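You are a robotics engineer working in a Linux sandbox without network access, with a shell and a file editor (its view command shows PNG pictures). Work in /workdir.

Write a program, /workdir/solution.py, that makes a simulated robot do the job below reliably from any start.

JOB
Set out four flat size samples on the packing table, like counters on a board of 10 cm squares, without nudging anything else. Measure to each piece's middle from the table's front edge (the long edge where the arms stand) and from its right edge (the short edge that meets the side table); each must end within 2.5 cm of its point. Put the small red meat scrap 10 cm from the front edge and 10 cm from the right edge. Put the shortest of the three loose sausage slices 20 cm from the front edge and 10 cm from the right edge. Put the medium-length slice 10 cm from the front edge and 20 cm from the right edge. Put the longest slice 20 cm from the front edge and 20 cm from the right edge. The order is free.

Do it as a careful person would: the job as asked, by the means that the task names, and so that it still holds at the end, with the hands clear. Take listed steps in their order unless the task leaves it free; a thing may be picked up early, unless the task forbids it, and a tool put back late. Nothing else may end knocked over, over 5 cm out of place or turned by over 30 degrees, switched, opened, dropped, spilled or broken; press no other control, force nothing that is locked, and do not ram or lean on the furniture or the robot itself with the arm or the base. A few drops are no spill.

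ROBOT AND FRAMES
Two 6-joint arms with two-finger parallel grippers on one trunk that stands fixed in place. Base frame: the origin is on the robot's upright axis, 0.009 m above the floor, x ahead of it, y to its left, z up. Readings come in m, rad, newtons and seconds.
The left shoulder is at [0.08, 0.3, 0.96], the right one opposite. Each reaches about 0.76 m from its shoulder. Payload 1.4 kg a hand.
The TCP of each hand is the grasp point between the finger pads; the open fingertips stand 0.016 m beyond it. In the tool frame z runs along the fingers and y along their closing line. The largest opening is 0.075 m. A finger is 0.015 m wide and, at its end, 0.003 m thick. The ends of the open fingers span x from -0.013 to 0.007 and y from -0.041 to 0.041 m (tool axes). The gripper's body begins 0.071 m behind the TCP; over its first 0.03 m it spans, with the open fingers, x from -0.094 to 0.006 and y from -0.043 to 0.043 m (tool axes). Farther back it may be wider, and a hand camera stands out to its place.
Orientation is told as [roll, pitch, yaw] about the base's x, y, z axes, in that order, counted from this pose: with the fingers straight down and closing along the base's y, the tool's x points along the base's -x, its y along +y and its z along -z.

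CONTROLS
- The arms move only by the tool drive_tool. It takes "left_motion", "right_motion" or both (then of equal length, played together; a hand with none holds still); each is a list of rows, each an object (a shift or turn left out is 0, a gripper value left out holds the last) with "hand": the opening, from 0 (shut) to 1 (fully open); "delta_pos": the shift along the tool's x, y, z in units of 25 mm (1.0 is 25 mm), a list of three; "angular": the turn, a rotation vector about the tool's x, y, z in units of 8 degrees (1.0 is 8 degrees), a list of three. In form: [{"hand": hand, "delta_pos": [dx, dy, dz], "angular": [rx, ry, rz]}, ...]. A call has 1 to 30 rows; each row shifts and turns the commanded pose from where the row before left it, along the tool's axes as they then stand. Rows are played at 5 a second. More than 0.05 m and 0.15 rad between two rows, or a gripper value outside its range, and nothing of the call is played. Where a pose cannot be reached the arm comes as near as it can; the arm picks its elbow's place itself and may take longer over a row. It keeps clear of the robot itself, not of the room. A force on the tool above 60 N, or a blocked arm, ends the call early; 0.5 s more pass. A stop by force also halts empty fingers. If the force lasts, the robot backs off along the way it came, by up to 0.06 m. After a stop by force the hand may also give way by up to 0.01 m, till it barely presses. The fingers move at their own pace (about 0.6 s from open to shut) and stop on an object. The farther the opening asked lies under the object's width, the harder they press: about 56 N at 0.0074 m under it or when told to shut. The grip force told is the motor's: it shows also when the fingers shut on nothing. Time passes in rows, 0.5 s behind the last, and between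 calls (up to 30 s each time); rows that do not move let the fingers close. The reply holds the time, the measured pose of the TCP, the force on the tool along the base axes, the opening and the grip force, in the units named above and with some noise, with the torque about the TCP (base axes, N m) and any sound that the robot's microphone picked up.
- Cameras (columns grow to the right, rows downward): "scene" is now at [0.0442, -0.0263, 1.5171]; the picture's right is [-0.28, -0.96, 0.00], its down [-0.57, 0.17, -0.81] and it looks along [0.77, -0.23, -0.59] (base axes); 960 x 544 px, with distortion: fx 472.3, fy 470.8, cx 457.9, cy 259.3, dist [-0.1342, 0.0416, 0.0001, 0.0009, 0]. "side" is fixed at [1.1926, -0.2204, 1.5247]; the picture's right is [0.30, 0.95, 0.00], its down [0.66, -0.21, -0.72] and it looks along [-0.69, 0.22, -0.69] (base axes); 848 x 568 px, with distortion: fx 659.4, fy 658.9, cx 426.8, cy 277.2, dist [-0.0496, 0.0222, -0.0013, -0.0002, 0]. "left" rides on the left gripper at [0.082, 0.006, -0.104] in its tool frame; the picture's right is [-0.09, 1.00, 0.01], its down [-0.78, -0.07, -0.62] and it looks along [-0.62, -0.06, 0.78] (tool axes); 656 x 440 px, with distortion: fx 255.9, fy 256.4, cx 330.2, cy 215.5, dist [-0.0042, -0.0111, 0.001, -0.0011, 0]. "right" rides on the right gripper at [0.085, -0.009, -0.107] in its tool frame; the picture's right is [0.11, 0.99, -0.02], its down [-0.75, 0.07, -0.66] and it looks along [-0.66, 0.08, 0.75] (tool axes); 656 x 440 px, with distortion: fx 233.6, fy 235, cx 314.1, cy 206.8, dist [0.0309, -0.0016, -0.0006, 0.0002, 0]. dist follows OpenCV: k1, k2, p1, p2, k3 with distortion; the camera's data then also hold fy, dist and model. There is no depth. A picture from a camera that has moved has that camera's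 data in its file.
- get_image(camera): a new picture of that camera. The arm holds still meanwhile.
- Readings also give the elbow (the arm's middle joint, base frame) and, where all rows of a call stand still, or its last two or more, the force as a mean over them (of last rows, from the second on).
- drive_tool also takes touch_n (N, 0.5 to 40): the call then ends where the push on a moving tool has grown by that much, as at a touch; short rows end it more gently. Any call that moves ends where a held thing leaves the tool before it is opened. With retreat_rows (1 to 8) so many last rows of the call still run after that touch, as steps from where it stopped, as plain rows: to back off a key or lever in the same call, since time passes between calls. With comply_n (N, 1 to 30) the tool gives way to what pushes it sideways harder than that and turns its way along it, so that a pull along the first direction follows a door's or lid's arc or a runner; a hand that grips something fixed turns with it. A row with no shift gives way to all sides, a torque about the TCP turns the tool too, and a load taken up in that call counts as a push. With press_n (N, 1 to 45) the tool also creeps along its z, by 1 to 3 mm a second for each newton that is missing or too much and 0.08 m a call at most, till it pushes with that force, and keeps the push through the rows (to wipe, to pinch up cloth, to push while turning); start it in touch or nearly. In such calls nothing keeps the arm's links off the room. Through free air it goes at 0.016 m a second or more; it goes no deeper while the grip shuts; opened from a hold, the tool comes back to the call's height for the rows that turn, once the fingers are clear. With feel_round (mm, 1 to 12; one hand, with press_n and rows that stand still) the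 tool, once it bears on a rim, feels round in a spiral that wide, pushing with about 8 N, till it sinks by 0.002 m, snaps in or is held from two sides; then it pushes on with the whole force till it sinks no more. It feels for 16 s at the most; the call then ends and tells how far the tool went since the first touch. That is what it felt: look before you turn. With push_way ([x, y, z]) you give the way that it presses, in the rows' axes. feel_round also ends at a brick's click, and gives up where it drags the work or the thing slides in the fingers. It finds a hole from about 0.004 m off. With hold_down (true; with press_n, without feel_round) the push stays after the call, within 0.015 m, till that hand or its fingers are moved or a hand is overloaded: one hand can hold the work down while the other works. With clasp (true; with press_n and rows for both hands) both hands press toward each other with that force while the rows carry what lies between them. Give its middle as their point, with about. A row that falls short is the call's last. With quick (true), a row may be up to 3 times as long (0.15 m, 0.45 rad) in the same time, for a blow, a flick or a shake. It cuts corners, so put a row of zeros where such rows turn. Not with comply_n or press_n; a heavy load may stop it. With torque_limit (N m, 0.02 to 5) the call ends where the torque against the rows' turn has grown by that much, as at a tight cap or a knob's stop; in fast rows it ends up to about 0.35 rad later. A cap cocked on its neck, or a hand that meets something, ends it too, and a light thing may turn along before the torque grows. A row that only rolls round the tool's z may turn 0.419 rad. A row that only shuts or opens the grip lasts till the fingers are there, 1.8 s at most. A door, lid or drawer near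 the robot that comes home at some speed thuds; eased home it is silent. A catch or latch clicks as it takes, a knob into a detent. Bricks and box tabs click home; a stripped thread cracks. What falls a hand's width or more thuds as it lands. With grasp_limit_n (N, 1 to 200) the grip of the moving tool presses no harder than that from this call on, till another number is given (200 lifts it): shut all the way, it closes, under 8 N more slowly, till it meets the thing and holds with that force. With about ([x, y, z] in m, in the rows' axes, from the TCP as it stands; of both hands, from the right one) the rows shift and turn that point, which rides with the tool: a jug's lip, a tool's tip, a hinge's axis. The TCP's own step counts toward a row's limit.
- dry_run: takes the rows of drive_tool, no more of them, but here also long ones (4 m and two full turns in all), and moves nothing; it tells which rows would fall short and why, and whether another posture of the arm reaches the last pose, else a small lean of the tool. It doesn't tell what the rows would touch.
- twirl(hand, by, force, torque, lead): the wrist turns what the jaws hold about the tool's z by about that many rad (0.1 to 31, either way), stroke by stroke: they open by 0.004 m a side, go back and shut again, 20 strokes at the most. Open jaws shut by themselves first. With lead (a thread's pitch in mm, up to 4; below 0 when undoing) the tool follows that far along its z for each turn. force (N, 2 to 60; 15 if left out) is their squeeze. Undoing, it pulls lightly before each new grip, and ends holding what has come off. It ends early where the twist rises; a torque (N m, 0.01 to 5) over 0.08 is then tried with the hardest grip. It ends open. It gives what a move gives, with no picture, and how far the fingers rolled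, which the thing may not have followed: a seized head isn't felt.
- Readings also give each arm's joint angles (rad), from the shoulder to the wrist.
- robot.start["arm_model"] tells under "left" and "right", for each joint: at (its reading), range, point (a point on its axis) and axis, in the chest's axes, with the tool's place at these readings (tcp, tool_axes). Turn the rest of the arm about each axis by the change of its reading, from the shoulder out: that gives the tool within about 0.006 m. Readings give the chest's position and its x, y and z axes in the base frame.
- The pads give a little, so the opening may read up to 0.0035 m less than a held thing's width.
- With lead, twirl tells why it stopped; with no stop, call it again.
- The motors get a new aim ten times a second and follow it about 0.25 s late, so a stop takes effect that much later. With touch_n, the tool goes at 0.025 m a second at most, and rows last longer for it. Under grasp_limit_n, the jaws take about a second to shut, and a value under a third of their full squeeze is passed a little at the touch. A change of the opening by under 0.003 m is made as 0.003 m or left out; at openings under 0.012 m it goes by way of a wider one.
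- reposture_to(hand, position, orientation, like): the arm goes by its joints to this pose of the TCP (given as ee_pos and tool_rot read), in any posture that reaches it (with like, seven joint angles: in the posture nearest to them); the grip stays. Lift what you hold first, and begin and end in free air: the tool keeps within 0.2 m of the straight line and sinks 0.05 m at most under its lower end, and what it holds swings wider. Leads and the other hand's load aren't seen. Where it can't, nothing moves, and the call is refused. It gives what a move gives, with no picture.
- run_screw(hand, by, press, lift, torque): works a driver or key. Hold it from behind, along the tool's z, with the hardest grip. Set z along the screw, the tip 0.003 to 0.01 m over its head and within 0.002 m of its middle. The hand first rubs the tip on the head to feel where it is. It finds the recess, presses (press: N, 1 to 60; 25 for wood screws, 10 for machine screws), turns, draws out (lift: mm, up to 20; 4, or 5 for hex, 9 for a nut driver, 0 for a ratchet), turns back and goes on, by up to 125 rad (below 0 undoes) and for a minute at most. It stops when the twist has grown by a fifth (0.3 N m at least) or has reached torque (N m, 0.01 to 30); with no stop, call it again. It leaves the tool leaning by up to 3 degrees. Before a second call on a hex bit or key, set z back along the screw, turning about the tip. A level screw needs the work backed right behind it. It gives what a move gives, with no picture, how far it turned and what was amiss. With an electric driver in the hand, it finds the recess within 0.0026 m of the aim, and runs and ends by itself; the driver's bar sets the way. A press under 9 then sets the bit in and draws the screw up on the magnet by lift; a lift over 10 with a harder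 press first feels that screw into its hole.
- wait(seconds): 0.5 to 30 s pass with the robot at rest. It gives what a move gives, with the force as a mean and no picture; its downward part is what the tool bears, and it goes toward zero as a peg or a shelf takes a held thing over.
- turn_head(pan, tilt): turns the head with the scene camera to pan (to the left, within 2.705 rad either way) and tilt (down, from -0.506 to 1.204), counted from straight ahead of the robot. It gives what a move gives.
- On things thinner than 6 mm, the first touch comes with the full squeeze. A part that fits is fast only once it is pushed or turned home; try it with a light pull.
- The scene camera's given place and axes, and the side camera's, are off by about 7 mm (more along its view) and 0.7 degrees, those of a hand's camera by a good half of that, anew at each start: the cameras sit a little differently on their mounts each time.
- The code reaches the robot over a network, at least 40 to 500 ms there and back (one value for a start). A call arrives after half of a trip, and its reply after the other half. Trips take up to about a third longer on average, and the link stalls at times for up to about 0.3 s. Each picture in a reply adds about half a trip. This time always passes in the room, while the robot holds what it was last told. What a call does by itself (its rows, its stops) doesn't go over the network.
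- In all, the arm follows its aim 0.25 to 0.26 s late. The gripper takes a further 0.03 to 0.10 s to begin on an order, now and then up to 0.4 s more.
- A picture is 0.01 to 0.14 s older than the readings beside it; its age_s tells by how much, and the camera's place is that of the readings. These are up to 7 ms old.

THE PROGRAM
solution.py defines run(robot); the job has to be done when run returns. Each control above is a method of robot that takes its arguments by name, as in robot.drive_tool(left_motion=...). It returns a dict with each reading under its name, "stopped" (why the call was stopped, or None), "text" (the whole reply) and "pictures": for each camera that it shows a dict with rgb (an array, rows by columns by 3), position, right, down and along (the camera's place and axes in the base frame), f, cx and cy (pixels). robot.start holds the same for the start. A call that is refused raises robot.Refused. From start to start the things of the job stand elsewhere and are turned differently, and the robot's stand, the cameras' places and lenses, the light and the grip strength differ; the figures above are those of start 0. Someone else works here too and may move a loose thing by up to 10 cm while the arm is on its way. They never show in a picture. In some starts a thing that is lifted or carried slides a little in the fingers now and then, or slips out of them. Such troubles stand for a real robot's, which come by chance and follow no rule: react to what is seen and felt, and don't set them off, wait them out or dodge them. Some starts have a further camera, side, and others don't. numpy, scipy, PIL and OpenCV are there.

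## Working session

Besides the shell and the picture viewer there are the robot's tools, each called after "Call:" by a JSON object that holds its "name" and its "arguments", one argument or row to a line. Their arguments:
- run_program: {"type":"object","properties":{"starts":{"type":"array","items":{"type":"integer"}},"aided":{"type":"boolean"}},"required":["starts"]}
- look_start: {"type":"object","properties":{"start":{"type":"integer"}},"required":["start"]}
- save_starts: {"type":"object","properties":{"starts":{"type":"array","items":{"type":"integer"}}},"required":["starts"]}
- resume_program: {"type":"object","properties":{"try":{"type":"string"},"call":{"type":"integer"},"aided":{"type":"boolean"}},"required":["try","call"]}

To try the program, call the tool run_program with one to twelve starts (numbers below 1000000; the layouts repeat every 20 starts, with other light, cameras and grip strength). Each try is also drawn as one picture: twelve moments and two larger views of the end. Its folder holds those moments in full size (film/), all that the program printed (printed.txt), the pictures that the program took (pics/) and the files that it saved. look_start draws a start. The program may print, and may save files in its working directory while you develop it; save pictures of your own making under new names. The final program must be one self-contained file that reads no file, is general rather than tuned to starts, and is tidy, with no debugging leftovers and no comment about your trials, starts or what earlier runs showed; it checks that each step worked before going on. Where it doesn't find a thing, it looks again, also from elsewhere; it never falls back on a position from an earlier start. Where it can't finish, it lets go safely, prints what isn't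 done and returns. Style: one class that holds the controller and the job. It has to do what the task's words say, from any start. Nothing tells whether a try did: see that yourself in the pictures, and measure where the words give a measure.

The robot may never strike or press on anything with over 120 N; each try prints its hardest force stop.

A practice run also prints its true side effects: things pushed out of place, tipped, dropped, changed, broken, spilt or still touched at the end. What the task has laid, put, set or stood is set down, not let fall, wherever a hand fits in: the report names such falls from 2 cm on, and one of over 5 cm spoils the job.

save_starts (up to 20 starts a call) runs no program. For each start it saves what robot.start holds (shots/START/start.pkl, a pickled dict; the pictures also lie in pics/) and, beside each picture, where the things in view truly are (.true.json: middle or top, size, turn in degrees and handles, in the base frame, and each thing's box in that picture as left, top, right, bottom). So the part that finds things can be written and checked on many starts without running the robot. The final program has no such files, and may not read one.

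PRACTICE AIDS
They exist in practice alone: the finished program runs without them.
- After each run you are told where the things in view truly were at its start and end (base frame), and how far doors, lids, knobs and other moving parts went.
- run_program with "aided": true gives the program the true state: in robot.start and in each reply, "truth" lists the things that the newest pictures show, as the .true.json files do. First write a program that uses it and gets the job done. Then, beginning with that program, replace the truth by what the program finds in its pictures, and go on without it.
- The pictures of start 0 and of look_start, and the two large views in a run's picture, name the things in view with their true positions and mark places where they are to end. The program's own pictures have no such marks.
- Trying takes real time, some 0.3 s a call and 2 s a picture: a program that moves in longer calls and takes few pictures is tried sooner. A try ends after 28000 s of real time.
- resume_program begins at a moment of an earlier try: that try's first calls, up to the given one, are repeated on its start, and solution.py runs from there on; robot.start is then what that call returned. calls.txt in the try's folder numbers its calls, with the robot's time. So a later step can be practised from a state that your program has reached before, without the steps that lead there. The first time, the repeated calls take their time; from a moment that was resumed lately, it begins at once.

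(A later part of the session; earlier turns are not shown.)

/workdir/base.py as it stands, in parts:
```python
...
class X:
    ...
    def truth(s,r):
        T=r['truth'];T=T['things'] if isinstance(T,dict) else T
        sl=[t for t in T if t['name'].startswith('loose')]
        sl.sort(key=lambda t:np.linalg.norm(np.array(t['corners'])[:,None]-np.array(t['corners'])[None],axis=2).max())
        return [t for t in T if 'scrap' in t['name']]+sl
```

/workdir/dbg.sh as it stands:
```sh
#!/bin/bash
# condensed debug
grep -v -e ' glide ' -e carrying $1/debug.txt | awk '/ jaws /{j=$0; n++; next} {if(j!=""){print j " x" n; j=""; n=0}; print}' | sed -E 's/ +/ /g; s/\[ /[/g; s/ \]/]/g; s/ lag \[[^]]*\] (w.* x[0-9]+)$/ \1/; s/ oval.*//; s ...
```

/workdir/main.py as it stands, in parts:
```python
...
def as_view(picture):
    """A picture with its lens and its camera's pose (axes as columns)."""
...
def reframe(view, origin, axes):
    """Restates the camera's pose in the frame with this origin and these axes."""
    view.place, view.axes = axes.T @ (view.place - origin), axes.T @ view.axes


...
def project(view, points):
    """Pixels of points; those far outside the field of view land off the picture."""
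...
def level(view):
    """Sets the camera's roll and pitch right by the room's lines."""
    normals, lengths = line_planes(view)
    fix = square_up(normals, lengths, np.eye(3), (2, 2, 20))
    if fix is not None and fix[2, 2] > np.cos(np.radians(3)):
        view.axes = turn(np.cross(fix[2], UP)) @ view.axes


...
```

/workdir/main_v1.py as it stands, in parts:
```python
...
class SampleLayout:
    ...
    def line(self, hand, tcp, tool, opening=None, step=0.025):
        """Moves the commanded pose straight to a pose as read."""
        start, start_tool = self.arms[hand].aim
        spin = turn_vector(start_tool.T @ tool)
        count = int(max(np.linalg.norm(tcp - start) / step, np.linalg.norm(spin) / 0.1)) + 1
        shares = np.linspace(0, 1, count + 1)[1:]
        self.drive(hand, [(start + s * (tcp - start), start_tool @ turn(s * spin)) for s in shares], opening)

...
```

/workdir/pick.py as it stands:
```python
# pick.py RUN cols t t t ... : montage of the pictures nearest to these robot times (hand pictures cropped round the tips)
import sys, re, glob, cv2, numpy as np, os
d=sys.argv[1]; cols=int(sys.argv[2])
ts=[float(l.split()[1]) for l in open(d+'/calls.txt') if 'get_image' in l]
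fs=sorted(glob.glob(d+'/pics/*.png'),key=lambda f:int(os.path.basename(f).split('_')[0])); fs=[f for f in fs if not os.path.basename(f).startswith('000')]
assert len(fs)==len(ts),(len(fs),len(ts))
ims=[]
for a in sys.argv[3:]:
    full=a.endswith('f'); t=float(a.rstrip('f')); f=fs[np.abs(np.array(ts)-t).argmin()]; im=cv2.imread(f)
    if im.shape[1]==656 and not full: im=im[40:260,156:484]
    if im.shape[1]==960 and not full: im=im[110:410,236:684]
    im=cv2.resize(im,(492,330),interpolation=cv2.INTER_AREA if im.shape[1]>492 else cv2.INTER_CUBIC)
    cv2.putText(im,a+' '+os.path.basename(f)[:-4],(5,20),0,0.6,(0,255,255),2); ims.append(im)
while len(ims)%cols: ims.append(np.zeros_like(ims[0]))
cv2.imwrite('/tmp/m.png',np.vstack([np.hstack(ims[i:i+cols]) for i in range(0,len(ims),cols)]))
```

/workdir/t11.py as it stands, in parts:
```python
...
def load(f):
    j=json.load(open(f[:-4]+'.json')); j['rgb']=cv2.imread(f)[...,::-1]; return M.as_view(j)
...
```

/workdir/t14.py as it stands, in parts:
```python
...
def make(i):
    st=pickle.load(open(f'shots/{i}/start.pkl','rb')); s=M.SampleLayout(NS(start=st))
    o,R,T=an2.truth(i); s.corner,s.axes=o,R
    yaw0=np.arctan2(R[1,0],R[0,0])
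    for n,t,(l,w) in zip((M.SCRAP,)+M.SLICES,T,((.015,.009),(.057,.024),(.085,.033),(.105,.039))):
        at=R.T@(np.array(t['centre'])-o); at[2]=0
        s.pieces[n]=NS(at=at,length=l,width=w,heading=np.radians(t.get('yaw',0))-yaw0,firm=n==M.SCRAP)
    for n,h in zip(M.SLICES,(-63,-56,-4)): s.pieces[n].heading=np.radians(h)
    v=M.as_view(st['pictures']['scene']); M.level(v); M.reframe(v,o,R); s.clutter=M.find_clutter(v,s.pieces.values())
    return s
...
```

Call:
{"name": "run_program", "arguments": {
  "starts": [8,9,10,11,13,15,16,17,18,19,26]
}}

```text
start 8: the program ran to its end; ended at 272 s after 149 calls; force stops 0; side effects: none; picture: runs/020_start8/film.png
truly, at the start (base frame, m): sausage scrap middle [0.467, -0.342, 0.853], turned -92.0 degrees; loose sausage slice middle [0.601, -0.291, 0.854]; loose sausage slice middle [0.598, -0.181, 0.854]; loose sausage slice middle [0.572, -0.072, 0.855]; lower pouch of the fan middle [0.503, 0.511, 0.853]; lower pouch of the fan middle [0.504, 0.51, 0.851]; top pouch of the fan middle [0.485, 0.528, 0.853]; lower pouch of the fan middle [0.488, 0.526, 0.851]; lower pouch of the fan middle [0.5, 0.519, 0.852]; part-filled pouch middle [0.428, 0.005, 0.862]; slice of the part-filled pouch middle [0.472, 0.024, 0.862]; slice of the part-filled pouch middle [0.46, 0.02, 0.855]; slice of the part-filled pouch middle [0.455, 0.0, 0.862]; slice of the part-filled pouch middle [0.438, -0.004, 0.855]; slice of the part-filled pouch middle [0.437, -0.022, 0.862]; slice of the part-filled pouch middle [0.418, -0.031, 0.855]
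truly, at the end (base frame, m): sausage scrap middle [0.427, -0.273, 0.853], turned -87.0 degrees; packing table top [0.708, 0.634, 0.851], turned -88.0 degrees; loose sausage slice middle [0.527, -0.266, 0.854]; loose sausage slice middle [0.424, -0.171, 0.855]; loose sausage slice middle [0.521, -0.161, 0.855]; top pouch of the fan middle [0.485, 0.528, 0.853]; lower pouch of the fan middle [0.488, 0.526, 0.851]; lower pouch of the fan middle [0.5, 0.519, 0.852]; lower pouch of the fan middle [0.503, 0.511, 0.853]; lower pouch of the fan middle [0.504, 0.51, 0.851]
Setback with the meat scrap: the pieces do not lie as they were mapped.
Setback with the meat scrap: the pieces do not lie as they were mapped.
Setback with the meat scrap: the pieces do not lie as they were mapped.
The meat scrap lies 0.3 cm from its point.
The medium slice lies 0.2 cm from its point.
The shortest slice lies 0.1 cm from its point.
The longest slice lies 0.5 cm from its point.

start 9: the program ran to its end; ended at 179 s after 123 calls; force stops 0; side effects: none; picture: runs/020_start9/film.png
truly, at the start (base frame, m): sausage scrap middle [0.512, -0.246, 0.859], turned 123.0 degrees; loose sausage slice middle [0.586, -0.311, 0.86]; loose sausage slice middle [0.599, -0.202, 0.861]; loose sausage slice middle [0.589, -0.09, 0.861]; part-filled pouch middle [0.458, 0.007, 0.868]; slice of the part-filled pouch middle [0.491, 0.017, 0.861]; slice of the part-filled pouch middle [0.503, 0.019, 0.868]; slice of the part-filled pouch middle [0.466, -0.003, 0.861]; slice of the part-filled pouch middle [0.483, -0.002, 0.868]; slice of the part-filled pouch middle [0.443, -0.027, 0.861]; slice of the part-filled pouch middle [0.435, -0.034, 0.868]; slice of the part-filled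 pouch middle [0.463, -0.021, 0.868]; top pouch of the fan middle [0.589, 0.516, 0.859]; lower pouch of the fan middle [0.604, 0.497, 0.859]; lower pouch of the fan middle [0.592, 0.513, 0.857]; lower pouch of the fan middle [0.605, 0.496, 0.858]
truly, at the end (base frame, m): sausage scrap middle [0.413, -0.264, 0.859], turned 130.0 degrees; loose sausage slice middle [0.514, -0.278, 0.86]; loose sausage slice middle [0.425, -0.163, 0.861]; loose sausage slice middle [0.519, -0.176, 0.861]; top pouch of the fan middle [0.589, 0.516, 0.859]; lower pouch of the fan middle [0.592, 0.513, 0.857]; lower pouch of the fan middle [0.602, 0.505, 0.858]; lower pouch of the fan middle [0.604, 0.497, 0.859]; lower pouch of the fan middle [0.605, 0.496, 0.858]
truly, parts that move: kitchen scale tare button slides from 0 (shut) to 2 (open) mm: -0 at the start, -0 to -0 on the way, -0 at the end
The meat scrap lies 0.3 cm from its point.
The medium slice lies 0.5 cm from its point.
The shortest slice lies 0.1 cm from its point.
The longest slice lies 0.3 cm from its point.

start 10: the program ran to its end; ended at 314 s after 191 calls; force stops 0; side effects: none; picture: runs/020_start10/film.png
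truly, at the start (base frame, m): sausage scrap middle [0.521, -0.242, 0.853], turned -176.0 degrees; packing table top [0.775, 0.632, 0.85], turned -94.0 degrees; loose sausage slice middle [0.576, -0.277, 0.853]; loose sausage slice middle [0.584, -0.168, 0.854]; loose sausage slice middle [0.57, -0.056, 0.855]; part-filled pouch middle [0.434, 0.035, 0.861]; slice of the part-filled pouch middle [0.479, 0.049, 0.861]; slice of the part-filled pouch middle [0.467, 0.046, 0.854]; slice of the part-filled pouch middle [0.443, 0.025, 0.854]; slice of the part-filled pouch middle [0.46, 0.027, 0.862]; slice of the part-filled pouch middle [0.44, 0.006, 0.862]; slice of the part-filled pouch middle [0.421, 0.0, 0.854]; slice of the part-filled pouch middle [0.413, -0.007, 0.861]; lower pouch of the fan middle [0.559, 0.531, 0.852]; lower pouch of the fan middle [0.56, 0.53, 0.851]; top pouch of the fan middle [0.543, 0.549, 0.853]
truly, at the end (base frame, m): sausage scrap middle [0.408, -0.241, 0.853], turned -174.0 degrees; packing table top [0.775, 0.632, 0.85], turned -94.0 degrees; loose sausage slice middle [0.507, -0.247, 0.853]; loose sausage slice middle [0.417, -0.145, 0.854]; loose sausage slice middle [0.516, -0.142, 0.855]; top pouch of the fan middle [0.543, 0.549, 0.853]; lower pouch of the fan middle [0.546, 0.546, 0.85]; lower pouch of the fan middle [0.556, 0.539, 0.851]; lower pouch of the fan middle [0.559, 0.531, 0.852]; lower pouch of the fan middle [0.56, 0.53, 0.851]
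truly, parts that move: kitchen scale tare button slides from 0 (shut) to 2 (open) mm: -0 at the start, -0 to -0 on the way, -0 at the end
Setback with the meat scrap: it is not between the fingers.
The meat scrap lies 0.4 cm from its point.
The medium slice lies 0.9 cm from its point.
The shortest slice lies 0.2 cm from its point.
The longest slice lies 0.7 cm from its point.

start 11: the program ran to its end; ended at 247 s after 157 calls; force stops 0; side effects: none; picture: runs/020_start11/film.png
truly, at the start (base frame, m): sausage scrap middle [0.516, -0.261, 0.847], turned -46.0 degrees; loose sausage slice middle [0.603, -0.335, 0.848]; loose sausage slice middle [0.606, -0.225, 0.849]; loose sausage slice middle [0.587, -0.115, 0.849]; slice of the part-filled pouch middle [0.428, -0.072, 0.856]; slice of the part-filled pouch middle [0.435, -0.065, 0.849]; slice of the part-filled pouch middle [0.455, -0.058, 0.856]; part-filled pouch middle [0.447, -0.03, 0.856]; slice of the part-filled pouch middle [0.456, -0.04, 0.849]; slice of the part-filled pouch middle [0.474, -0.037, 0.856]; slice of the part-filled pouch middle [0.48, -0.017, 0.849]; slice of the part-filled pouch middle [0.492, -0.014, 0.856]; top pouch of the fan middle [0.533, 0.489, 0.847]; lower pouch of the fan middle [0.536, 0.486, 0.845]; lower pouch of the fan middle [0.549, 0.471, 0.847]; lower pouch of the fan middle [0.55, 0.47, 0.846]
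truly, at the end (base frame, m): sausage scrap middle [0.425, -0.306, 0.847], turned -40.0 degrees; loose sausage slice middle [0.528, -0.312, 0.848]; loose sausage slice middle [0.43, -0.212, 0.849]; loose sausage slice middle [0.522, -0.21, 0.849]; top pouch of the fan middle [0.533, 0.489, 0.847]; lower pouch of the fan middle [0.536, 0.486, 0.845]; lower pouch of the fan middle [0.547, 0.479, 0.846]; lower pouch of the fan middle [0.549, 0.471, 0.847]; lower pouch of the fan middle [0.55, 0.47, 0.846]
truly, parts that move: kitchen scale tare button slides from 0 (shut) to 2 (open) mm: -0 at the start, -0 to -0 on the way, -0 at the end
Setback with the medium slice: it is not between the fingers.
The meat scrap lies 0.3 cm from its point.
The medium slice lies 0.4 cm from its point.
The shortest slice lies 0.2 cm from its point.
The longest slice lies 0.5 cm from its point.

start 13: the program ran to its end; ended at 257 s after 163 calls; force stops 0; side effects: none; picture: runs/020_start13/film.png
truly, at the start (base frame, m): sausage scrap middle [0.463, -0.177, 0.861], turned -75.0 degrees; packing table top [0.79, 0.639, 0.858], turned -95.0 degrees; loose sausage slice middle [0.572, -0.266, 0.861]; loose sausage slice middle [0.583, -0.157, 0.862]; loose sausage slice middle [0.571, -0.045, 0.863]; slice of the part-filled pouch middle [0.47, 0.06, 0.862]; slice of the part-filled pouch middle [0.482, 0.062, 0.87]; part-filled pouch middle [0.437, 0.049, 0.869]; slice of the part-filled pouch middle [0.445, 0.039, 0.862]; slice of the part-filled pouch middle [0.463, 0.04, 0.87]; slice of the part-filled pouch middle [0.442, 0.02, 0.87]; slice of the part-filled pouch middle [0.423, 0.014, 0.862]; slice of the part-filled pouch middle [0.415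, 0.008, 0.87]; lower pouch of the fan middle [0.573, 0.541, 0.859]; lower pouch of the fan middle [0.572, 0.542, 0.86]; lower pouch of the fan middle [0.57, 0.55, 0.86]
truly, at the end (base frame, m): sausage scrap middle [0.394, -0.225, 0.861], turned -52.0 degrees; packing table top [0.79, 0.639, 0.858], turned -95.0 degrees; loose sausage slice middle [0.498, -0.238, 0.861]; loose sausage slice middle [0.403, -0.128, 0.862]; loose sausage slice middle [0.498, -0.133, 0.863]; top pouch of the fan middle [0.557, 0.561, 0.861]; lower pouch of the fan middle [0.56, 0.558, 0.859]; lower pouch of the fan middle [0.57, 0.55, 0.86]; lower pouch of the fan middle [0.572, 0.542, 0.86]; lower pouch of the fan middle [0.573, 0.541, 0.859]
truly, parts that move: kitchen scale tare button slides from 0 (shut) to 2 (open) mm: -0 at the start, -0 to -0 on the way, -0 at the end
Setback with the meat scrap: it is not between the fingers.
The meat scrap lies 0.5 cm from its point.
The medium slice lies 0.5 cm from its point.
The shortest slice lies 0.2 cm from its point.
The longest slice lies 0.7 cm from its point.

start 15: the program ran to its end; ended at 186 s after 129 calls; force stops 0; side effects: none; picture: runs/020_start15/film.png
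truly, at the start (base frame, m): sausage scrap middle [0.48, -0.001, 0.846], turned -65.0 degrees; loose sausage slice middle [0.631, -0.096, 0.847]; loose sausage slice middle [0.619, 0.013, 0.848]; loose sausage slice middle [0.585, 0.119, 0.848]; part-filled pouch middle [0.435, 0.184, 0.855]; slice of the part-filled pouch middle [0.422, 0.14, 0.855]; slice of the part-filled pouch middle [0.428, 0.148, 0.848]; slice of the part-filled pouch middle [0.446, 0.158, 0.855]; slice of the part-filled pouch middle [0.446, 0.176, 0.848]; slice of the part-filled pouch middle [0.462, 0.181, 0.855]; slice of the part-filled pouch middle [0.466, 0.202, 0.848]; slice of the part-filled pouch middle [0.477, 0.206, 0.855]; kitchen scale middle [0.733, 0.237, 0.853], turned 62.0 degrees
truly, at the end (base frame, m): sausage scrap middle [0.453, -0.084, 0.846], turned -50.0 degrees; packing table top [0.662, 0.834, 0.844], turned -83.0 degrees; loose sausage slice middle [0.563, -0.08, 0.847]; loose sausage slice middle [0.447, 0.013, 0.848]; loose sausage slice middle [0.541, 0.023, 0.848]; top pouch of the fan middle [0.449, 0.71, 0.846]; lower pouch of the fan middle [0.452, 0.708, 0.844]; lower pouch of the fan middle [0.468, 0.695, 0.846]; lower pouch of the fan middle [0.469, 0.694, 0.845]; lower pouch of the fan middle [0.464, 0.702, 0.845]; part-filled pouch middle [0.435, 0.184, 0.855]; slice of the part-filled pouch middle [0.477, 0.206, 0.855]; slice of the part-filled pouch middle [0.466, 0.202, 0.848]; slice of the part-filled pouch middle [0.446, 0.176, 0.848]; slice of the part-filled pouch middle [0.462, 0.181, 0.855]; slice of the part-filled pouch middle [0.446, 0.158, 0.855]
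truly, parts that move: kitchen scale tare button slides from 0 (shut) to 2 (open) mm: -0 at the start, -0 to -0 on the way, -0 at the end
The meat scrap lies 0.6 cm from its point.
The medium slice lies 0.5 cm from its point.
The shortest slice lies 0.8 cm from its point.
The longest slice lies 0.2 cm from its point.

start 16: the program ran to its end; ended at 178 s after 126 calls; force stops 0; side effects: none; picture: runs/020_start16/film.png
truly, at the start (base frame, m): sausage scrap middle [0.572, -0.379, 0.857], turned 155.0 degrees; packing table top [0.708, 0.536, 0.855], turned -87.0 degrees; loose sausage slice middle [0.615, -0.39, 0.858]; loose sausage slice middle [0.611, -0.28, 0.859]; loose sausage slice middle [0.584, -0.171, 0.859]; slice of the part-filled pouch middle [0.422, -0.14, 0.866]; slice of the part-filled pouch middle [0.429, -0.133, 0.859]; top pouch of the fan middle [0.488, 0.427, 0.857]; lower pouch of the fan middle [0.491, 0.425, 0.855]; slice of the part-filled pouch middle [0.448, -0.124, 0.866]; lower pouch of the fan middle [0.505, 0.411, 0.857]; lower pouch of the fan middle [0.507, 0.41, 0.856]; lower pouch of the fan middle [0.502, 0.418, 0.856]; part-filled pouch middle [0.438, -0.096, 0.866]; slice of the part-filled pouch middle [0.448, -0.105, 0.859]; slice of the part-filled pouch middle [0.465, -0.101, 0.866]
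truly, at the end (base frame, m): sausage scrap middle [0.435, -0.372, 0.857], turned 160.0 degrees; packing table top [0.708, 0.536, 0.855], turned -87.0 degrees; loose sausage slice middle [0.535, -0.371, 0.858]; loose sausage slice middle [0.426, -0.279, 0.859]; loose sausage slice middle [0.526, -0.271, 0.859]; top pouch of the fan middle [0.488, 0.427, 0.857]; lower pouch of the fan middle [0.491, 0.425, 0.855]; lower pouch of the fan middle [0.502, 0.418, 0.856]; lower pouch of the fan middle [0.505, 0.411, 0.857]; lower pouch of the fan middle [0.507, 0.41, 0.856]; sealed sausage pack middle [0.579, 0.688, 0.87], turned -170.0 degrees
truly, parts that move: kitchen scale tare button slides from 0 (shut) to 2 (open) mm: -0 at the start, -0 to -0 on the way, -0 at the end
The meat scrap lies 0.5 cm from its point.
The medium slice lies 0.8 cm from its point.
The shortest slice lies 0.3 cm from its point.
The longest slice lies 0.5 cm from its point.

start 17: the program ran to its end; ended at 482 s after 244 calls; force stops 0; side effects: none; picture: runs/020_start17/film.png
truly, at the start (base frame, m): sausage scrap middle [0.447, -0.379, 0.848], turned 62.0 degrees; loose sausage slice middle [0.602, -0.32, 0.849]; loose sausage slice middle [0.6, -0.211, 0.85]; loose sausage slice middle [0.575, -0.101, 0.85]; top pouch of the fan middle [0.492, 0.499, 0.848]; lower pouch of the fan middle [0.51, 0.482, 0.848]; lower pouch of the fan middle [0.496, 0.497, 0.846]; lower pouch of the fan middle [0.511, 0.481, 0.847]; lower pouch of the fan middle [0.507, 0.49, 0.847]; part-filled pouch middle [0.432, -0.023, 0.857]; slice of the part-filled pouch middle [0.475, -0.005, 0.857]; slice of the part-filled pouch middle [0.464, -0.009, 0.85]; slice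 of the part-filled pouch middle [0.458, -0.029, 0.858]; slice of the part-filled pouch middle [0.441, -0.032, 0.85]; slice of the part-filled pouch middle [0.44, -0.051, 0.858]; slice of the part-filled pouch middle [0.422, -0.059, 0.85]
truly, at the end (base frame, m): sausage scrap middle [0.441, -0.39, 0.849], turned 79.0 degrees; loose sausage slice middle [0.533, -0.297, 0.849]; loose sausage slice middle [0.431, -0.199, 0.85]; loose sausage slice middle [0.523, -0.193, 0.85]; top pouch of the fan middle [0.492, 0.499, 0.848]; lower pouch of the fan middle [0.496, 0.497, 0.846]; lower pouch of the fan middle [0.507, 0.49, 0.847]; lower pouch of the fan middle [0.51, 0.482, 0.848]; lower pouch of the fan middle [0.511, 0.481, 0.847]
truly, parts that move: kitchen scale tare button slides from 0 (shut) to 2 (open) mm: -0 at the start, -0 to -0 on the way, -0 at the end
Setback with the meat scrap: it is not between the fingers.
Setback with the meat scrap: the fingers closed on nothing.
Setback with the meat scrap: the pieces do not lie as they were mapped.
Setback with the meat scrap: the pieces do not lie as they were mapped.
Setback with the meat scrap: the pieces do not lie as they were mapped.
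Setback with the meat scrap: the pieces do not lie as they were mapped.
Setback with the meat scrap: the pieces do not lie as they were mapped.
Setback with the meat scrap: the pieces do not lie as they were mapped.
Setback with the meat scrap: the pieces do not lie as they were mapped.
Not done: the meat scrap lies 9.1 cm from its point.
The medium slice lies 0.6 cm from its point.
The shortest slice lies 0.4 cm from its point.
The longest slice lies 0.2 cm from its point.

start 18: the program ran to its end; ended at 183 s after 127 calls; force stops 0; side effects: none; picture: runs/020_start18/film.png
truly, at the start (base frame, m): sausage scrap middle [0.534, -0.252, 0.859], turned 123.0 degrees; packing table top [0.687, 0.623, 0.857], turned -87.0 degrees; loose sausage slice middle [0.595, -0.304, 0.86]; loose sausage slice middle [0.59, -0.194, 0.861]; loose sausage slice middle [0.563, -0.085, 0.861]; lower pouch of the fan middle [0.484, 0.497, 0.859]; lower pouch of the fan middle [0.485, 0.496, 0.858]; top pouch of the fan middle [0.467, 0.514, 0.859]; lower pouch of the fan middle [0.47, 0.511, 0.857]; lower pouch of the fan middle [0.481, 0.505, 0.858]; slice of the part-filled pouch middle [0.461, 0.009, 0.868]; part-filled pouch middle [0.417, -0.01, 0.868]; slice of the part-filled pouch middle [0.449, 0.005, 0.861]; slice of the part-filled pouch middle [0.444, -0.015, 0.868]; slice of the part-filled pouch middle [0.427, -0.019, 0.861]; slice of the part-filled pouch middle [0.427, -0.038, 0.868]
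truly, at the end (base frame, m): sausage scrap middle [0.416, -0.288, 0.859], turned 125.0 degrees; packing table top [0.687, 0.623, 0.857], turned -87.0 degrees; loose sausage slice middle [0.513, -0.287, 0.86]; loose sausage slice middle [0.408, -0.197, 0.861]; loose sausage slice middle [0.506, -0.19, 0.861]; top pouch of the fan middle [0.467, 0.514, 0.859]; lower pouch of the fan middle [0.47, 0.511, 0.857]; lower pouch of the fan middle [0.481, 0.505, 0.858]; lower pouch of the fan middle [0.484, 0.497, 0.859]; lower pouch of the fan middle [0.485, 0.496, 0.858]
truly, parts that move: kitchen scale tare button slides from 0 (shut) to 2 (open) mm: -0 at the start, -0 to -0 on the way, -0 at the end
The meat scrap lies 0.2 cm from its point.
The medium slice lies 0.9 cm from its point.
The shortest slice lies 0.4 cm from its point.
The longest slice lies 0.7 cm from its point.

start 19: the program ran to its end; ended at 217 s after 129 calls; force stops 0; side effects: none; picture: runs/020_start19/film.png
truly, at the start (base frame, m): sausage scrap middle [0.572, -0.347, 0.849], turned 8.0 degrees; loose sausage slice middle [0.648, -0.339, 0.849]; loose sausage slice middle [0.641, -0.23, 0.85]; loose sausage slice middle [0.611, -0.121, 0.851]; top pouch of the fan middle [0.501, 0.475, 0.849]; lower pouch of the fan middle [0.504, 0.472, 0.847]; lower pouch of the fan middle [0.519, 0.459, 0.848]; lower pouch of the fan middle [0.52, 0.458, 0.847]; lower pouch of the fan middle [0.516, 0.466, 0.848]; slice of the part-filled pouch middle [0.449, -0.094, 0.858]; slice of the part-filled pouch middle [0.456, -0.086, 0.851]; slice of the part-filled pouch middle [0.474, -0.077, 0.858]; part-filled pouch middle [0.464, -0.05, 0.858]; slice of the part-filled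 pouch middle [0.474, -0.059, 0.851]; slice of the part-filled pouch middle [0.491, -0.054, 0.858]; slice of the part-filled pouch middle [0.495, -0.034, 0.851]
truly, at the end (base frame, m): sausage scrap middle [0.47, -0.325, 0.849], turned 4.0 degrees; loose sausage slice middle [0.576, -0.319, 0.849]; loose sausage slice middle [0.466, -0.23, 0.85]; loose sausage slice middle [0.564, -0.213, 0.851]; top pouch of the fan middle [0.501, 0.475, 0.849]; lower pouch of the fan middle [0.504, 0.472, 0.847]; lower pouch of the fan middle [0.516, 0.466, 0.848]; lower pouch of the fan middle [0.519, 0.459, 0.848]; lower pouch of the fan middle [0.52, 0.458, 0.847]
truly, parts that move: kitchen scale tare button slides from 0 (shut) to 2 (open) mm: -0 at the start, -0 to -0 on the way, -0 at the end
The meat scrap lies 0.3 cm from its point.
The medium slice lies 0.6 cm from its point.
The shortest slice lies 0.2 cm from its point.
The longest slice lies 0.3 cm from its point.

start 26: the program ran to its end; ended at 275 s after 194 calls; force stops 0; side effects: none; picture: runs/020_start26/film.png
truly, at the start (base frame, m): sausage scrap middle [0.586, -0.361, 0.844], turned 68.0 degrees; loose sausage slice middle [0.677, -0.317, 0.844]; loose sausage slice middle [0.668, -0.208, 0.845]; loose sausage slice middle [0.638, -0.1, 0.846]; top pouch of the fan middle [0.522, 0.496, 0.844]; lower pouch of the fan middle [0.525, 0.493, 0.842]; lower pouch of the fan middle [0.54, 0.479, 0.843]; lower pouch of the fan middle [0.541, 0.479, 0.842]; lower pouch of the fan middle [0.537, 0.487, 0.843]; part-filled pouch middle [0.49, -0.03, 0.852]; slice of the part-filled pouch middle [0.533, -0.009, 0.853]; slice of the part-filled pouch middle [0.521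, -0.013, 0.845]; slice of the part-filled pouch middle [0.5, -0.038, 0.845]; slice of the part-filled pouch middle [0.517, -0.034, 0.853]; slice of the part-filled pouch middle [0.5, -0.057, 0.853]; slice of the part-filled pouch middle [0.482, -0.066, 0.845]
truly, at the end (base frame, m): sausage scrap middle [0.502, -0.308, 0.844], turned 102.0 degrees; loose sausage slice middle [0.602, -0.303, 0.844]; loose sausage slice middle [0.489, -0.211, 0.845]; loose sausage slice middle [0.589, -0.195, 0.846]; top pouch of the fan middle [0.522, 0.496, 0.844]; lower pouch of the fan middle [0.525, 0.493, 0.842]; lower pouch of the fan middle [0.537, 0.487, 0.843]; lower pouch of the fan middle [0.54, 0.479, 0.843]; lower pouch of the fan middle [0.541, 0.479, 0.842]
truly, parts that move: kitchen scale tare button slides from 0 (shut) to 2 (open) mm: -0 at the start, -0 to -0 on the way, -0 at the end
Setback with the medium slice: it is not between the fingers.
The meat scrap lies 0.2 cm from its point.
The medium slice lies 0.5 cm from its point.
The shortest slice lies 0.5 cm from its point.
The longest slice lies 0.2 cm from its point.
```

```bash
cd /workdir; python3 moves.py -mea runs/020*; python3 moves.py -sl -bad runs/020*; ./dbg.sh runs/020_start17 | head -36 | cut -c1-150; ./dbg.sh runs/020_start8 | head -14 | cut -c1-150
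```

```text
s10 t14 mea r (215,104) 13x8 y5 t6 a-1 td1 6.8/35.8x2 7.7/0.0,-11 -> (214,103) 13x7 check_hold it is not between the finger
s10 t65 mea r (214,103) 13x7 y5 t6 a1 td1 7.7/5.5x2 7.7/5.3, 7.7/4.6, -> (103,98) 14x7
s11 t15 mea r (188,147) 18x8 y-35 t6 a-1 td1 8.4/26.6x2 8.1/26.5, 8.1/27.3, -> (98,101) 18x8
s13 t15 mea r (161,155) 15x9 y-60 t6 a0 td2 8.0/17.1x2 7.2/0.0,-12 -> (165,159) 16x8 check_hold it is not between the finger
s13 t73 mea r (165,159) 16x8 y-45 t6 a0 td1 8.4/8.3x2 8.4/8.2, 8.4/8.3, -> (95,100) 16x8
s15 t16 mea l (134,184) 14x10 y-60 t21 a1 td1 8.6/3.7x2 8.6/3.5, 8.6/3.4, -> (98,105) 15x8
s16 t13 mea r (235,90) 15x8 y-20 t21 a-10 td1 8.1/9.3x2 8.1/8.7, 8.1/8.1, -> (96,103) 15x9
s17 t15 mea r (117,20) 13x9 y-110 t42 a-21 td2 11.4/2.7x2  -> (116,19) 12x9 check_hold it is not between the finger
s17 t82 mea r (116,19) 12x9 y-105 t39 a-23 td1 16.1/0.1x7  -> (110,10) 13x8
s17 t138 mea r (110,10) 13x8 y90 t6 a-7 td0 []  -> (110,10) 13x8 sight the pieces do not lie as the
s17 t331 mea r (110,10) 13x8 y90 t6 a-11 td0 []  -> (110,10) 13x8 sight the pieces do not lie as the
s17 t355 mea r (110,10) 13x8 y90 t6 a-10 td0 []  -> (112,10) 13x9 sight the pieces do not lie as the
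s17 t381 mea r (112,10) 13x9 y90 t6 a-14 td0 []  -> (111,10) 12x9 sight the pieces do not lie as the
s17 t406 mea r (111,10) 12x9 y90 t6 a-8 td0 []  -> (110,10) 13x8 sight the pieces do not lie as the
s17 t431 mea r (110,10) 13x8 y90 t6 a-9 td0 []  -> (110,10) 13x8 sight the pieces do not lie as the
s17 t456 mea r (110,10) 13x8 y90 t6 a-14 td0 []  -> (111,10) 13x9 sight the pieces do not lie as the
s18 t12 mea r (220,132) 14x8 y-55 t6 a-2 td1 6.9/39.3x3 6.9/39.3, 6.7/38.9, -> (99,102) 13x7
s19 t15 mea r (197,72) 16x8 y-5 t15 a-2 td1 8.0/20.4x2 8.0/20.3, 8.0/20.3, -> (97,100) 15x9
s26 t12 mea r (180,39) 13x10 y-55 t33 a-72 td2 9.2/5.0x2 9.2/5.6, 9.1/5.5, -> (104,88) 14x9
s26 t57 mea r (104,88) 14x9 y-75 t6 a-3 td1 8.6/10.6x2 8.6/10.4, 8.6/10.5, -> (101,98) 12x9
s8 t14 mea r (138,27) 16x9 y-90 t30 a6 td0 []  -> (140,28) 15x9 sight the pieces do not lie as the
s8 t32 mea r (140,28) 15x9 y-90 t30 a7 td0 []  -> (138,27) 16x9 sight the pieces do not lie as the
s8 t50 mea r (138,27) 16x9 y-90 t30 a8 td0 []  -> (138,27) 16x9 sight the pieces do not lie as the
s8 t220 mea r (138,27) 16x9 y-90 t30 a8 td1 8.0/26.9x3 7.7/26.3, 7.7/26.5, -> (100,96) 16x10
s9 t13 mea r (196,132) 13x9 y-45 t6 a-2 td1 8.2/9.5x2 8.2/9.1, 8.2/9.5, -> (98,102) 13x7
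s11 t57 med r (278,186) 87x35 y-35 t30 a-18 td1 26.0/0.0x1 28.8/0.0,-12 -> (275,183) 92x33 check_hold it is not between the finger
s26 t94 med r (275,184) 84x33 y-25 t39 a-29 td1 24.4/3.2x1  -> (280,182) 86x30 check_hold it is not between the finger
 15.7 #10 survey corner [328.6 -396.1 850.] 
 shortest [272.2 74.1] 55x23 h114; medium [273.5 182.2] 84x33 h127; longest [254.5 290.6] 104x38 h175; meat scrap [117.1 20.2] 13x9 h49;
 15.7 #10 plan_grip right cost 6.2 yaw -105 tilt 45 open 28 tip [117. 19.8 0.] to [100. 100.]
 26.9 #14 sight shift [-7.5 -2. 1.5] bend [-0. -0.1 2.6 1.3] n 1 res 0.5 tip [131.5 68. 74.7]
 26.9 #14 plan_grip right cost 6.2 yaw -110 tilt 42 open 28 tip [117.1 20.2 0.] to [100. 100.]
 31.5 #17 sight shift [-7.9 -0.8 1.3] bend [0. 0.2 2.6 1.7] n 2 res 0.3 tip [127.8 48.3 39.2]
 39.6 #22 touch_down shift [-7.9 -0.8 6.6] tip [116.4 20.1 0.] lag [-0.7 -0.2 5.7] w 27.8 f 0.0 tilt 42 roll -0.2
 41.1 #24 sight shift [-5.5 8.5 6.6] bend [0.1 0.4 2.6 2.1] n 3 res 0.6 tip [118.8 28.3 0.1]
 48.0 #28 touch_down shift [-5.5 8.5 6.3] tip [116.5 19.3 0.] lag [-0.6 -1. 5.2] w 27.8 f 0.1 tilt 42 roll 0.0
 49.4 #30 sight shift [-5.5 9.6 6.3] bend [0.1 0.6 2.5 2.5] n 4 res 0.2 tip [116.2 19.7 -0.]
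 60.6 #33 jaws tip [117.7 18.8 -0.] w 11.4 f 2.7 tilt 42 roll -0.0 x2
 60.6 #33 plan_release [100. 99.2 0.] yaw -90
 !! check_hold Setback('it is not between the fingers')
 69.2 #39 touch_down shift [-5.5 9.6 2.3] tip [116. 17.8 0.] lag [-0.2 -0.2 9.] w 7.8 f 0.2 tilt 42 roll 0.1
 71.6 #40 jaws tip [117.7 16.7 -4.3] w 20.8 f 0.1 tilt 42 roll 0.3 x1
 82.7 #45 survey corner [329.2 -396. 850.] 
 shortest [272.5 73.8] 55x23 h114; medium [273.7 182.3] 84x33 h127; longest [254.8 290.7] 104x38 h175; meat scrap [115.6 19.2] 12x9 h52;
 82.7 #45 plan_grip right cost 6.2 yaw -110 tilt 45 open 27 tip [115.5 18.7 0.] to [100. 100.]
 93.9 #49 sight shift [-5. 6.5 3.5] bend [0.1 0.6 2.5 2.4] n 1 res 0.5 tip [132.1 66.6 71.5]
 93.9 #49 plan_grip right cost 6.2 yaw -105 tilt 39 open 27 tip [115.8 19.6 0.] to [100. 100.]
 98.3 #52 sight shift [-4.9 6.6 3.3] bend [0.1 0.5 2.5 2.3] n 2 res 0.2 tip [124.6 50.8 40.1]
105.5 #56 touch_down shift [-4.9 6.6 6.1] tip [116.1 19.4 0.] lag [0.2 -0.2 5.2] w 26.8 f 0.0 tilt 39 roll 0.1
107.1 #58 sight shift [-4.7 9.3 6.1] bend [0.1 0.6 2.4 2.4] n 3 res 0.4 tip [115.5 21.9 -0.2]
121.7 #65 jaws tip [117. 20.3 -0.1] w 3.4 f 0.1 tilt 39 roll 0.2 x6
126.0 #68 touch_down shift [-4.7 9.3 6.6] tip [117.7 19.8 0.] lag [0.6 -0.4 7.5] w 4.2 f 0.0 tilt 39 roll 0.4
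128.1 #69 jaws tip [122.2 18.1 0.4] w 16.1 f 0.1 tilt 39 roll 1.3 x1
138.8 #74 survey corner [327.9 -396.4 850.] 
 shortest [271.8 73.9] 55x23 h114; medium [273.1 182.1] 84x33 h127; longest [254.2 290.4] 104x38 h175; meat scrap [110.3 9.6] 13x8 h83;
138.8 #74 plan_grip right cost 10.5 yaw 90 tilt 6 open 34 tip [110.3 4.1 0.] to [100. 100.]
149.5 #78 sight shift [-4.7 3.2 5.5] bend [0.3 1.4 1.9 3.3] n 2 res 1.4 tip [107.3 -3.2 72.5]
149.5 #78 plan_grip right cost 10.5 yaw 90 tilt 6 open 34 tip [110.3 4.1 0.] to [100. 100.]
 !! sight Setback('the pieces do not lie as they were mapped')
163.4 #85 survey corner [328.5 -395.4 850.] 
 shortest [272.1 74.1] 55x23 h114; medium [273.4 182.1] 84x33 h127; longest [254.5 290.5] 104x39 h175; meat scrap [110.3 9.6] 13x8 h83;
163.4 #85 plan_grip right cost 0.3 yaw -50 tilt 27 open 59 tip [271.9 183.9 0.] to [100. 200.]
174.1 #89 sight shift [-6.6 11.1 3.1] bend [0.4 1.8 2.3 3.] n 2 res 0.6 tip [233.8 239.4 71.8]
 14.6 #10 survey corner [333.8 -371.4 850.] 
 shortest [271.9 73.7] 54x23 h115; medium [272.9 182.5] 84x33 h127; longest [253.6 290.9] 105x38 h175; meat scrap [137.9 27.] 16x9 h96;
 14.6 #10 plan_grip right cost 0.7 yaw -90 tilt 30 open 35 tip [137.9 28.9 0.] to [100. 100.]
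 !! sight Setback('the pieces do not lie as they were mapped')
 32.8 #17 survey corner [333.2 -371.2 850.] 
 shortest [274.3 74.6] 55x23 h115; medium [275. 183.6] 84x33 h127; longest [255.3 292.] 105x38 h175; meat scrap [140.1 27.6] 15x9 h97;
 32.8 #17 plan_grip right cost 0.7 yaw -90 tilt 30 open 35 tip [140.1 29.5 0.] to [100. 100.]
 !! sight Setback('the pieces do not lie as they were mapped')
 50.6 #24 survey corner [334.8 -371.5 850.] 
 shortest [272.2 73.9] 54x23 h115; medium [273.3 182.7] 84x33 h127; longest [253.8 291.3] 105x39 h175; meat scrap [138. 27.2] 16x9 h98;
 50.6 #24 plan_grip right cost 0.7 yaw -90 tilt 30 open 35 tip [138. 29. 0.] to [100. 100.]
 !! sight Setback('the pieces do not lie as they were mapped')
 68.2 #31 survey corner [334.6 -371.3 850.] 
 shortest [272.2 73.8] 54x23 h115; medium [273.2 182.7] 84x33 h127; longest [253.8 291.2] 105x38 h175; meat scrap [137.9 27.2] 16x9 h98;
```

```bash
cd /workdir && cat > t17.py <<'EOF'
import pickle,cv2,numpy as np,main as M,an2
ims=[]
for i in range(40):
    st=pickle.load(open(f'shots/{i}/start.pkl','rb'))
    if 'side' not in st['pictures'] or len(ims)>=4: continue
    o,R,T=an2.truth(i)
    for c in ('scene','side'):
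        v=M.as_view(st['pictures'][c]); M.level(v); M.reframe(v,o,R); im=v.rgb[...,::-1].copy()
        p=M.project(v,np.array([.2,-.1,.03])).astype(int); x0=int(np.clip(p[0]-160,0,im.shape[1]-320)); y0=int(np.clip(p[1]-110,0,im.shape[0]-220))
        im=cv2.resize(im[y0:y0+220,x0:x0+320],None,fx=2,fy=2,interpolation=cv2.INTER_CUBIC)
        for u in (0,.1,.2,.3):
            for y in (-.05,-.1):
                q=[tuple(((M.project(v,np.array([u,y,z]))-[x0,y0])*2).astype(int).tolist()) for z in (0,.05,.1)]
                cv2.line(im,q[0],q[2],(0,255,0),1); cv2.circle(im,q[0],2,(0,0,255),-1); cv2.circle(im,q[1],2,(255,0,0),-1)
        cv2.putText(im,str(i),(5,20),0,.7,(0,255,255),2); ims.append(im)
cv2.imwrite('/tmp/m.png',np.vstack([np.hstack(ims[:2]),np.hstack(ims[2:4])]))
EOF
python3 t17.py; cp /tmp/m.png /tmp/m1.png; python3 pick.py runs/020_start17 3 49.4 107.1 149.5f 154f 138.8; cp /tmp/m.png /tmp/m2.png;  python3 pick.py runs/020_start8 1 25f; python3 -c "
import cv2;a=cv2.imread('/tmp/m2.png');a[330:,984:]=cv2.imread('/tmp/m.png');cv2.imwrite('/tmp/m2.png',a)"
```

```text
(no output)
```

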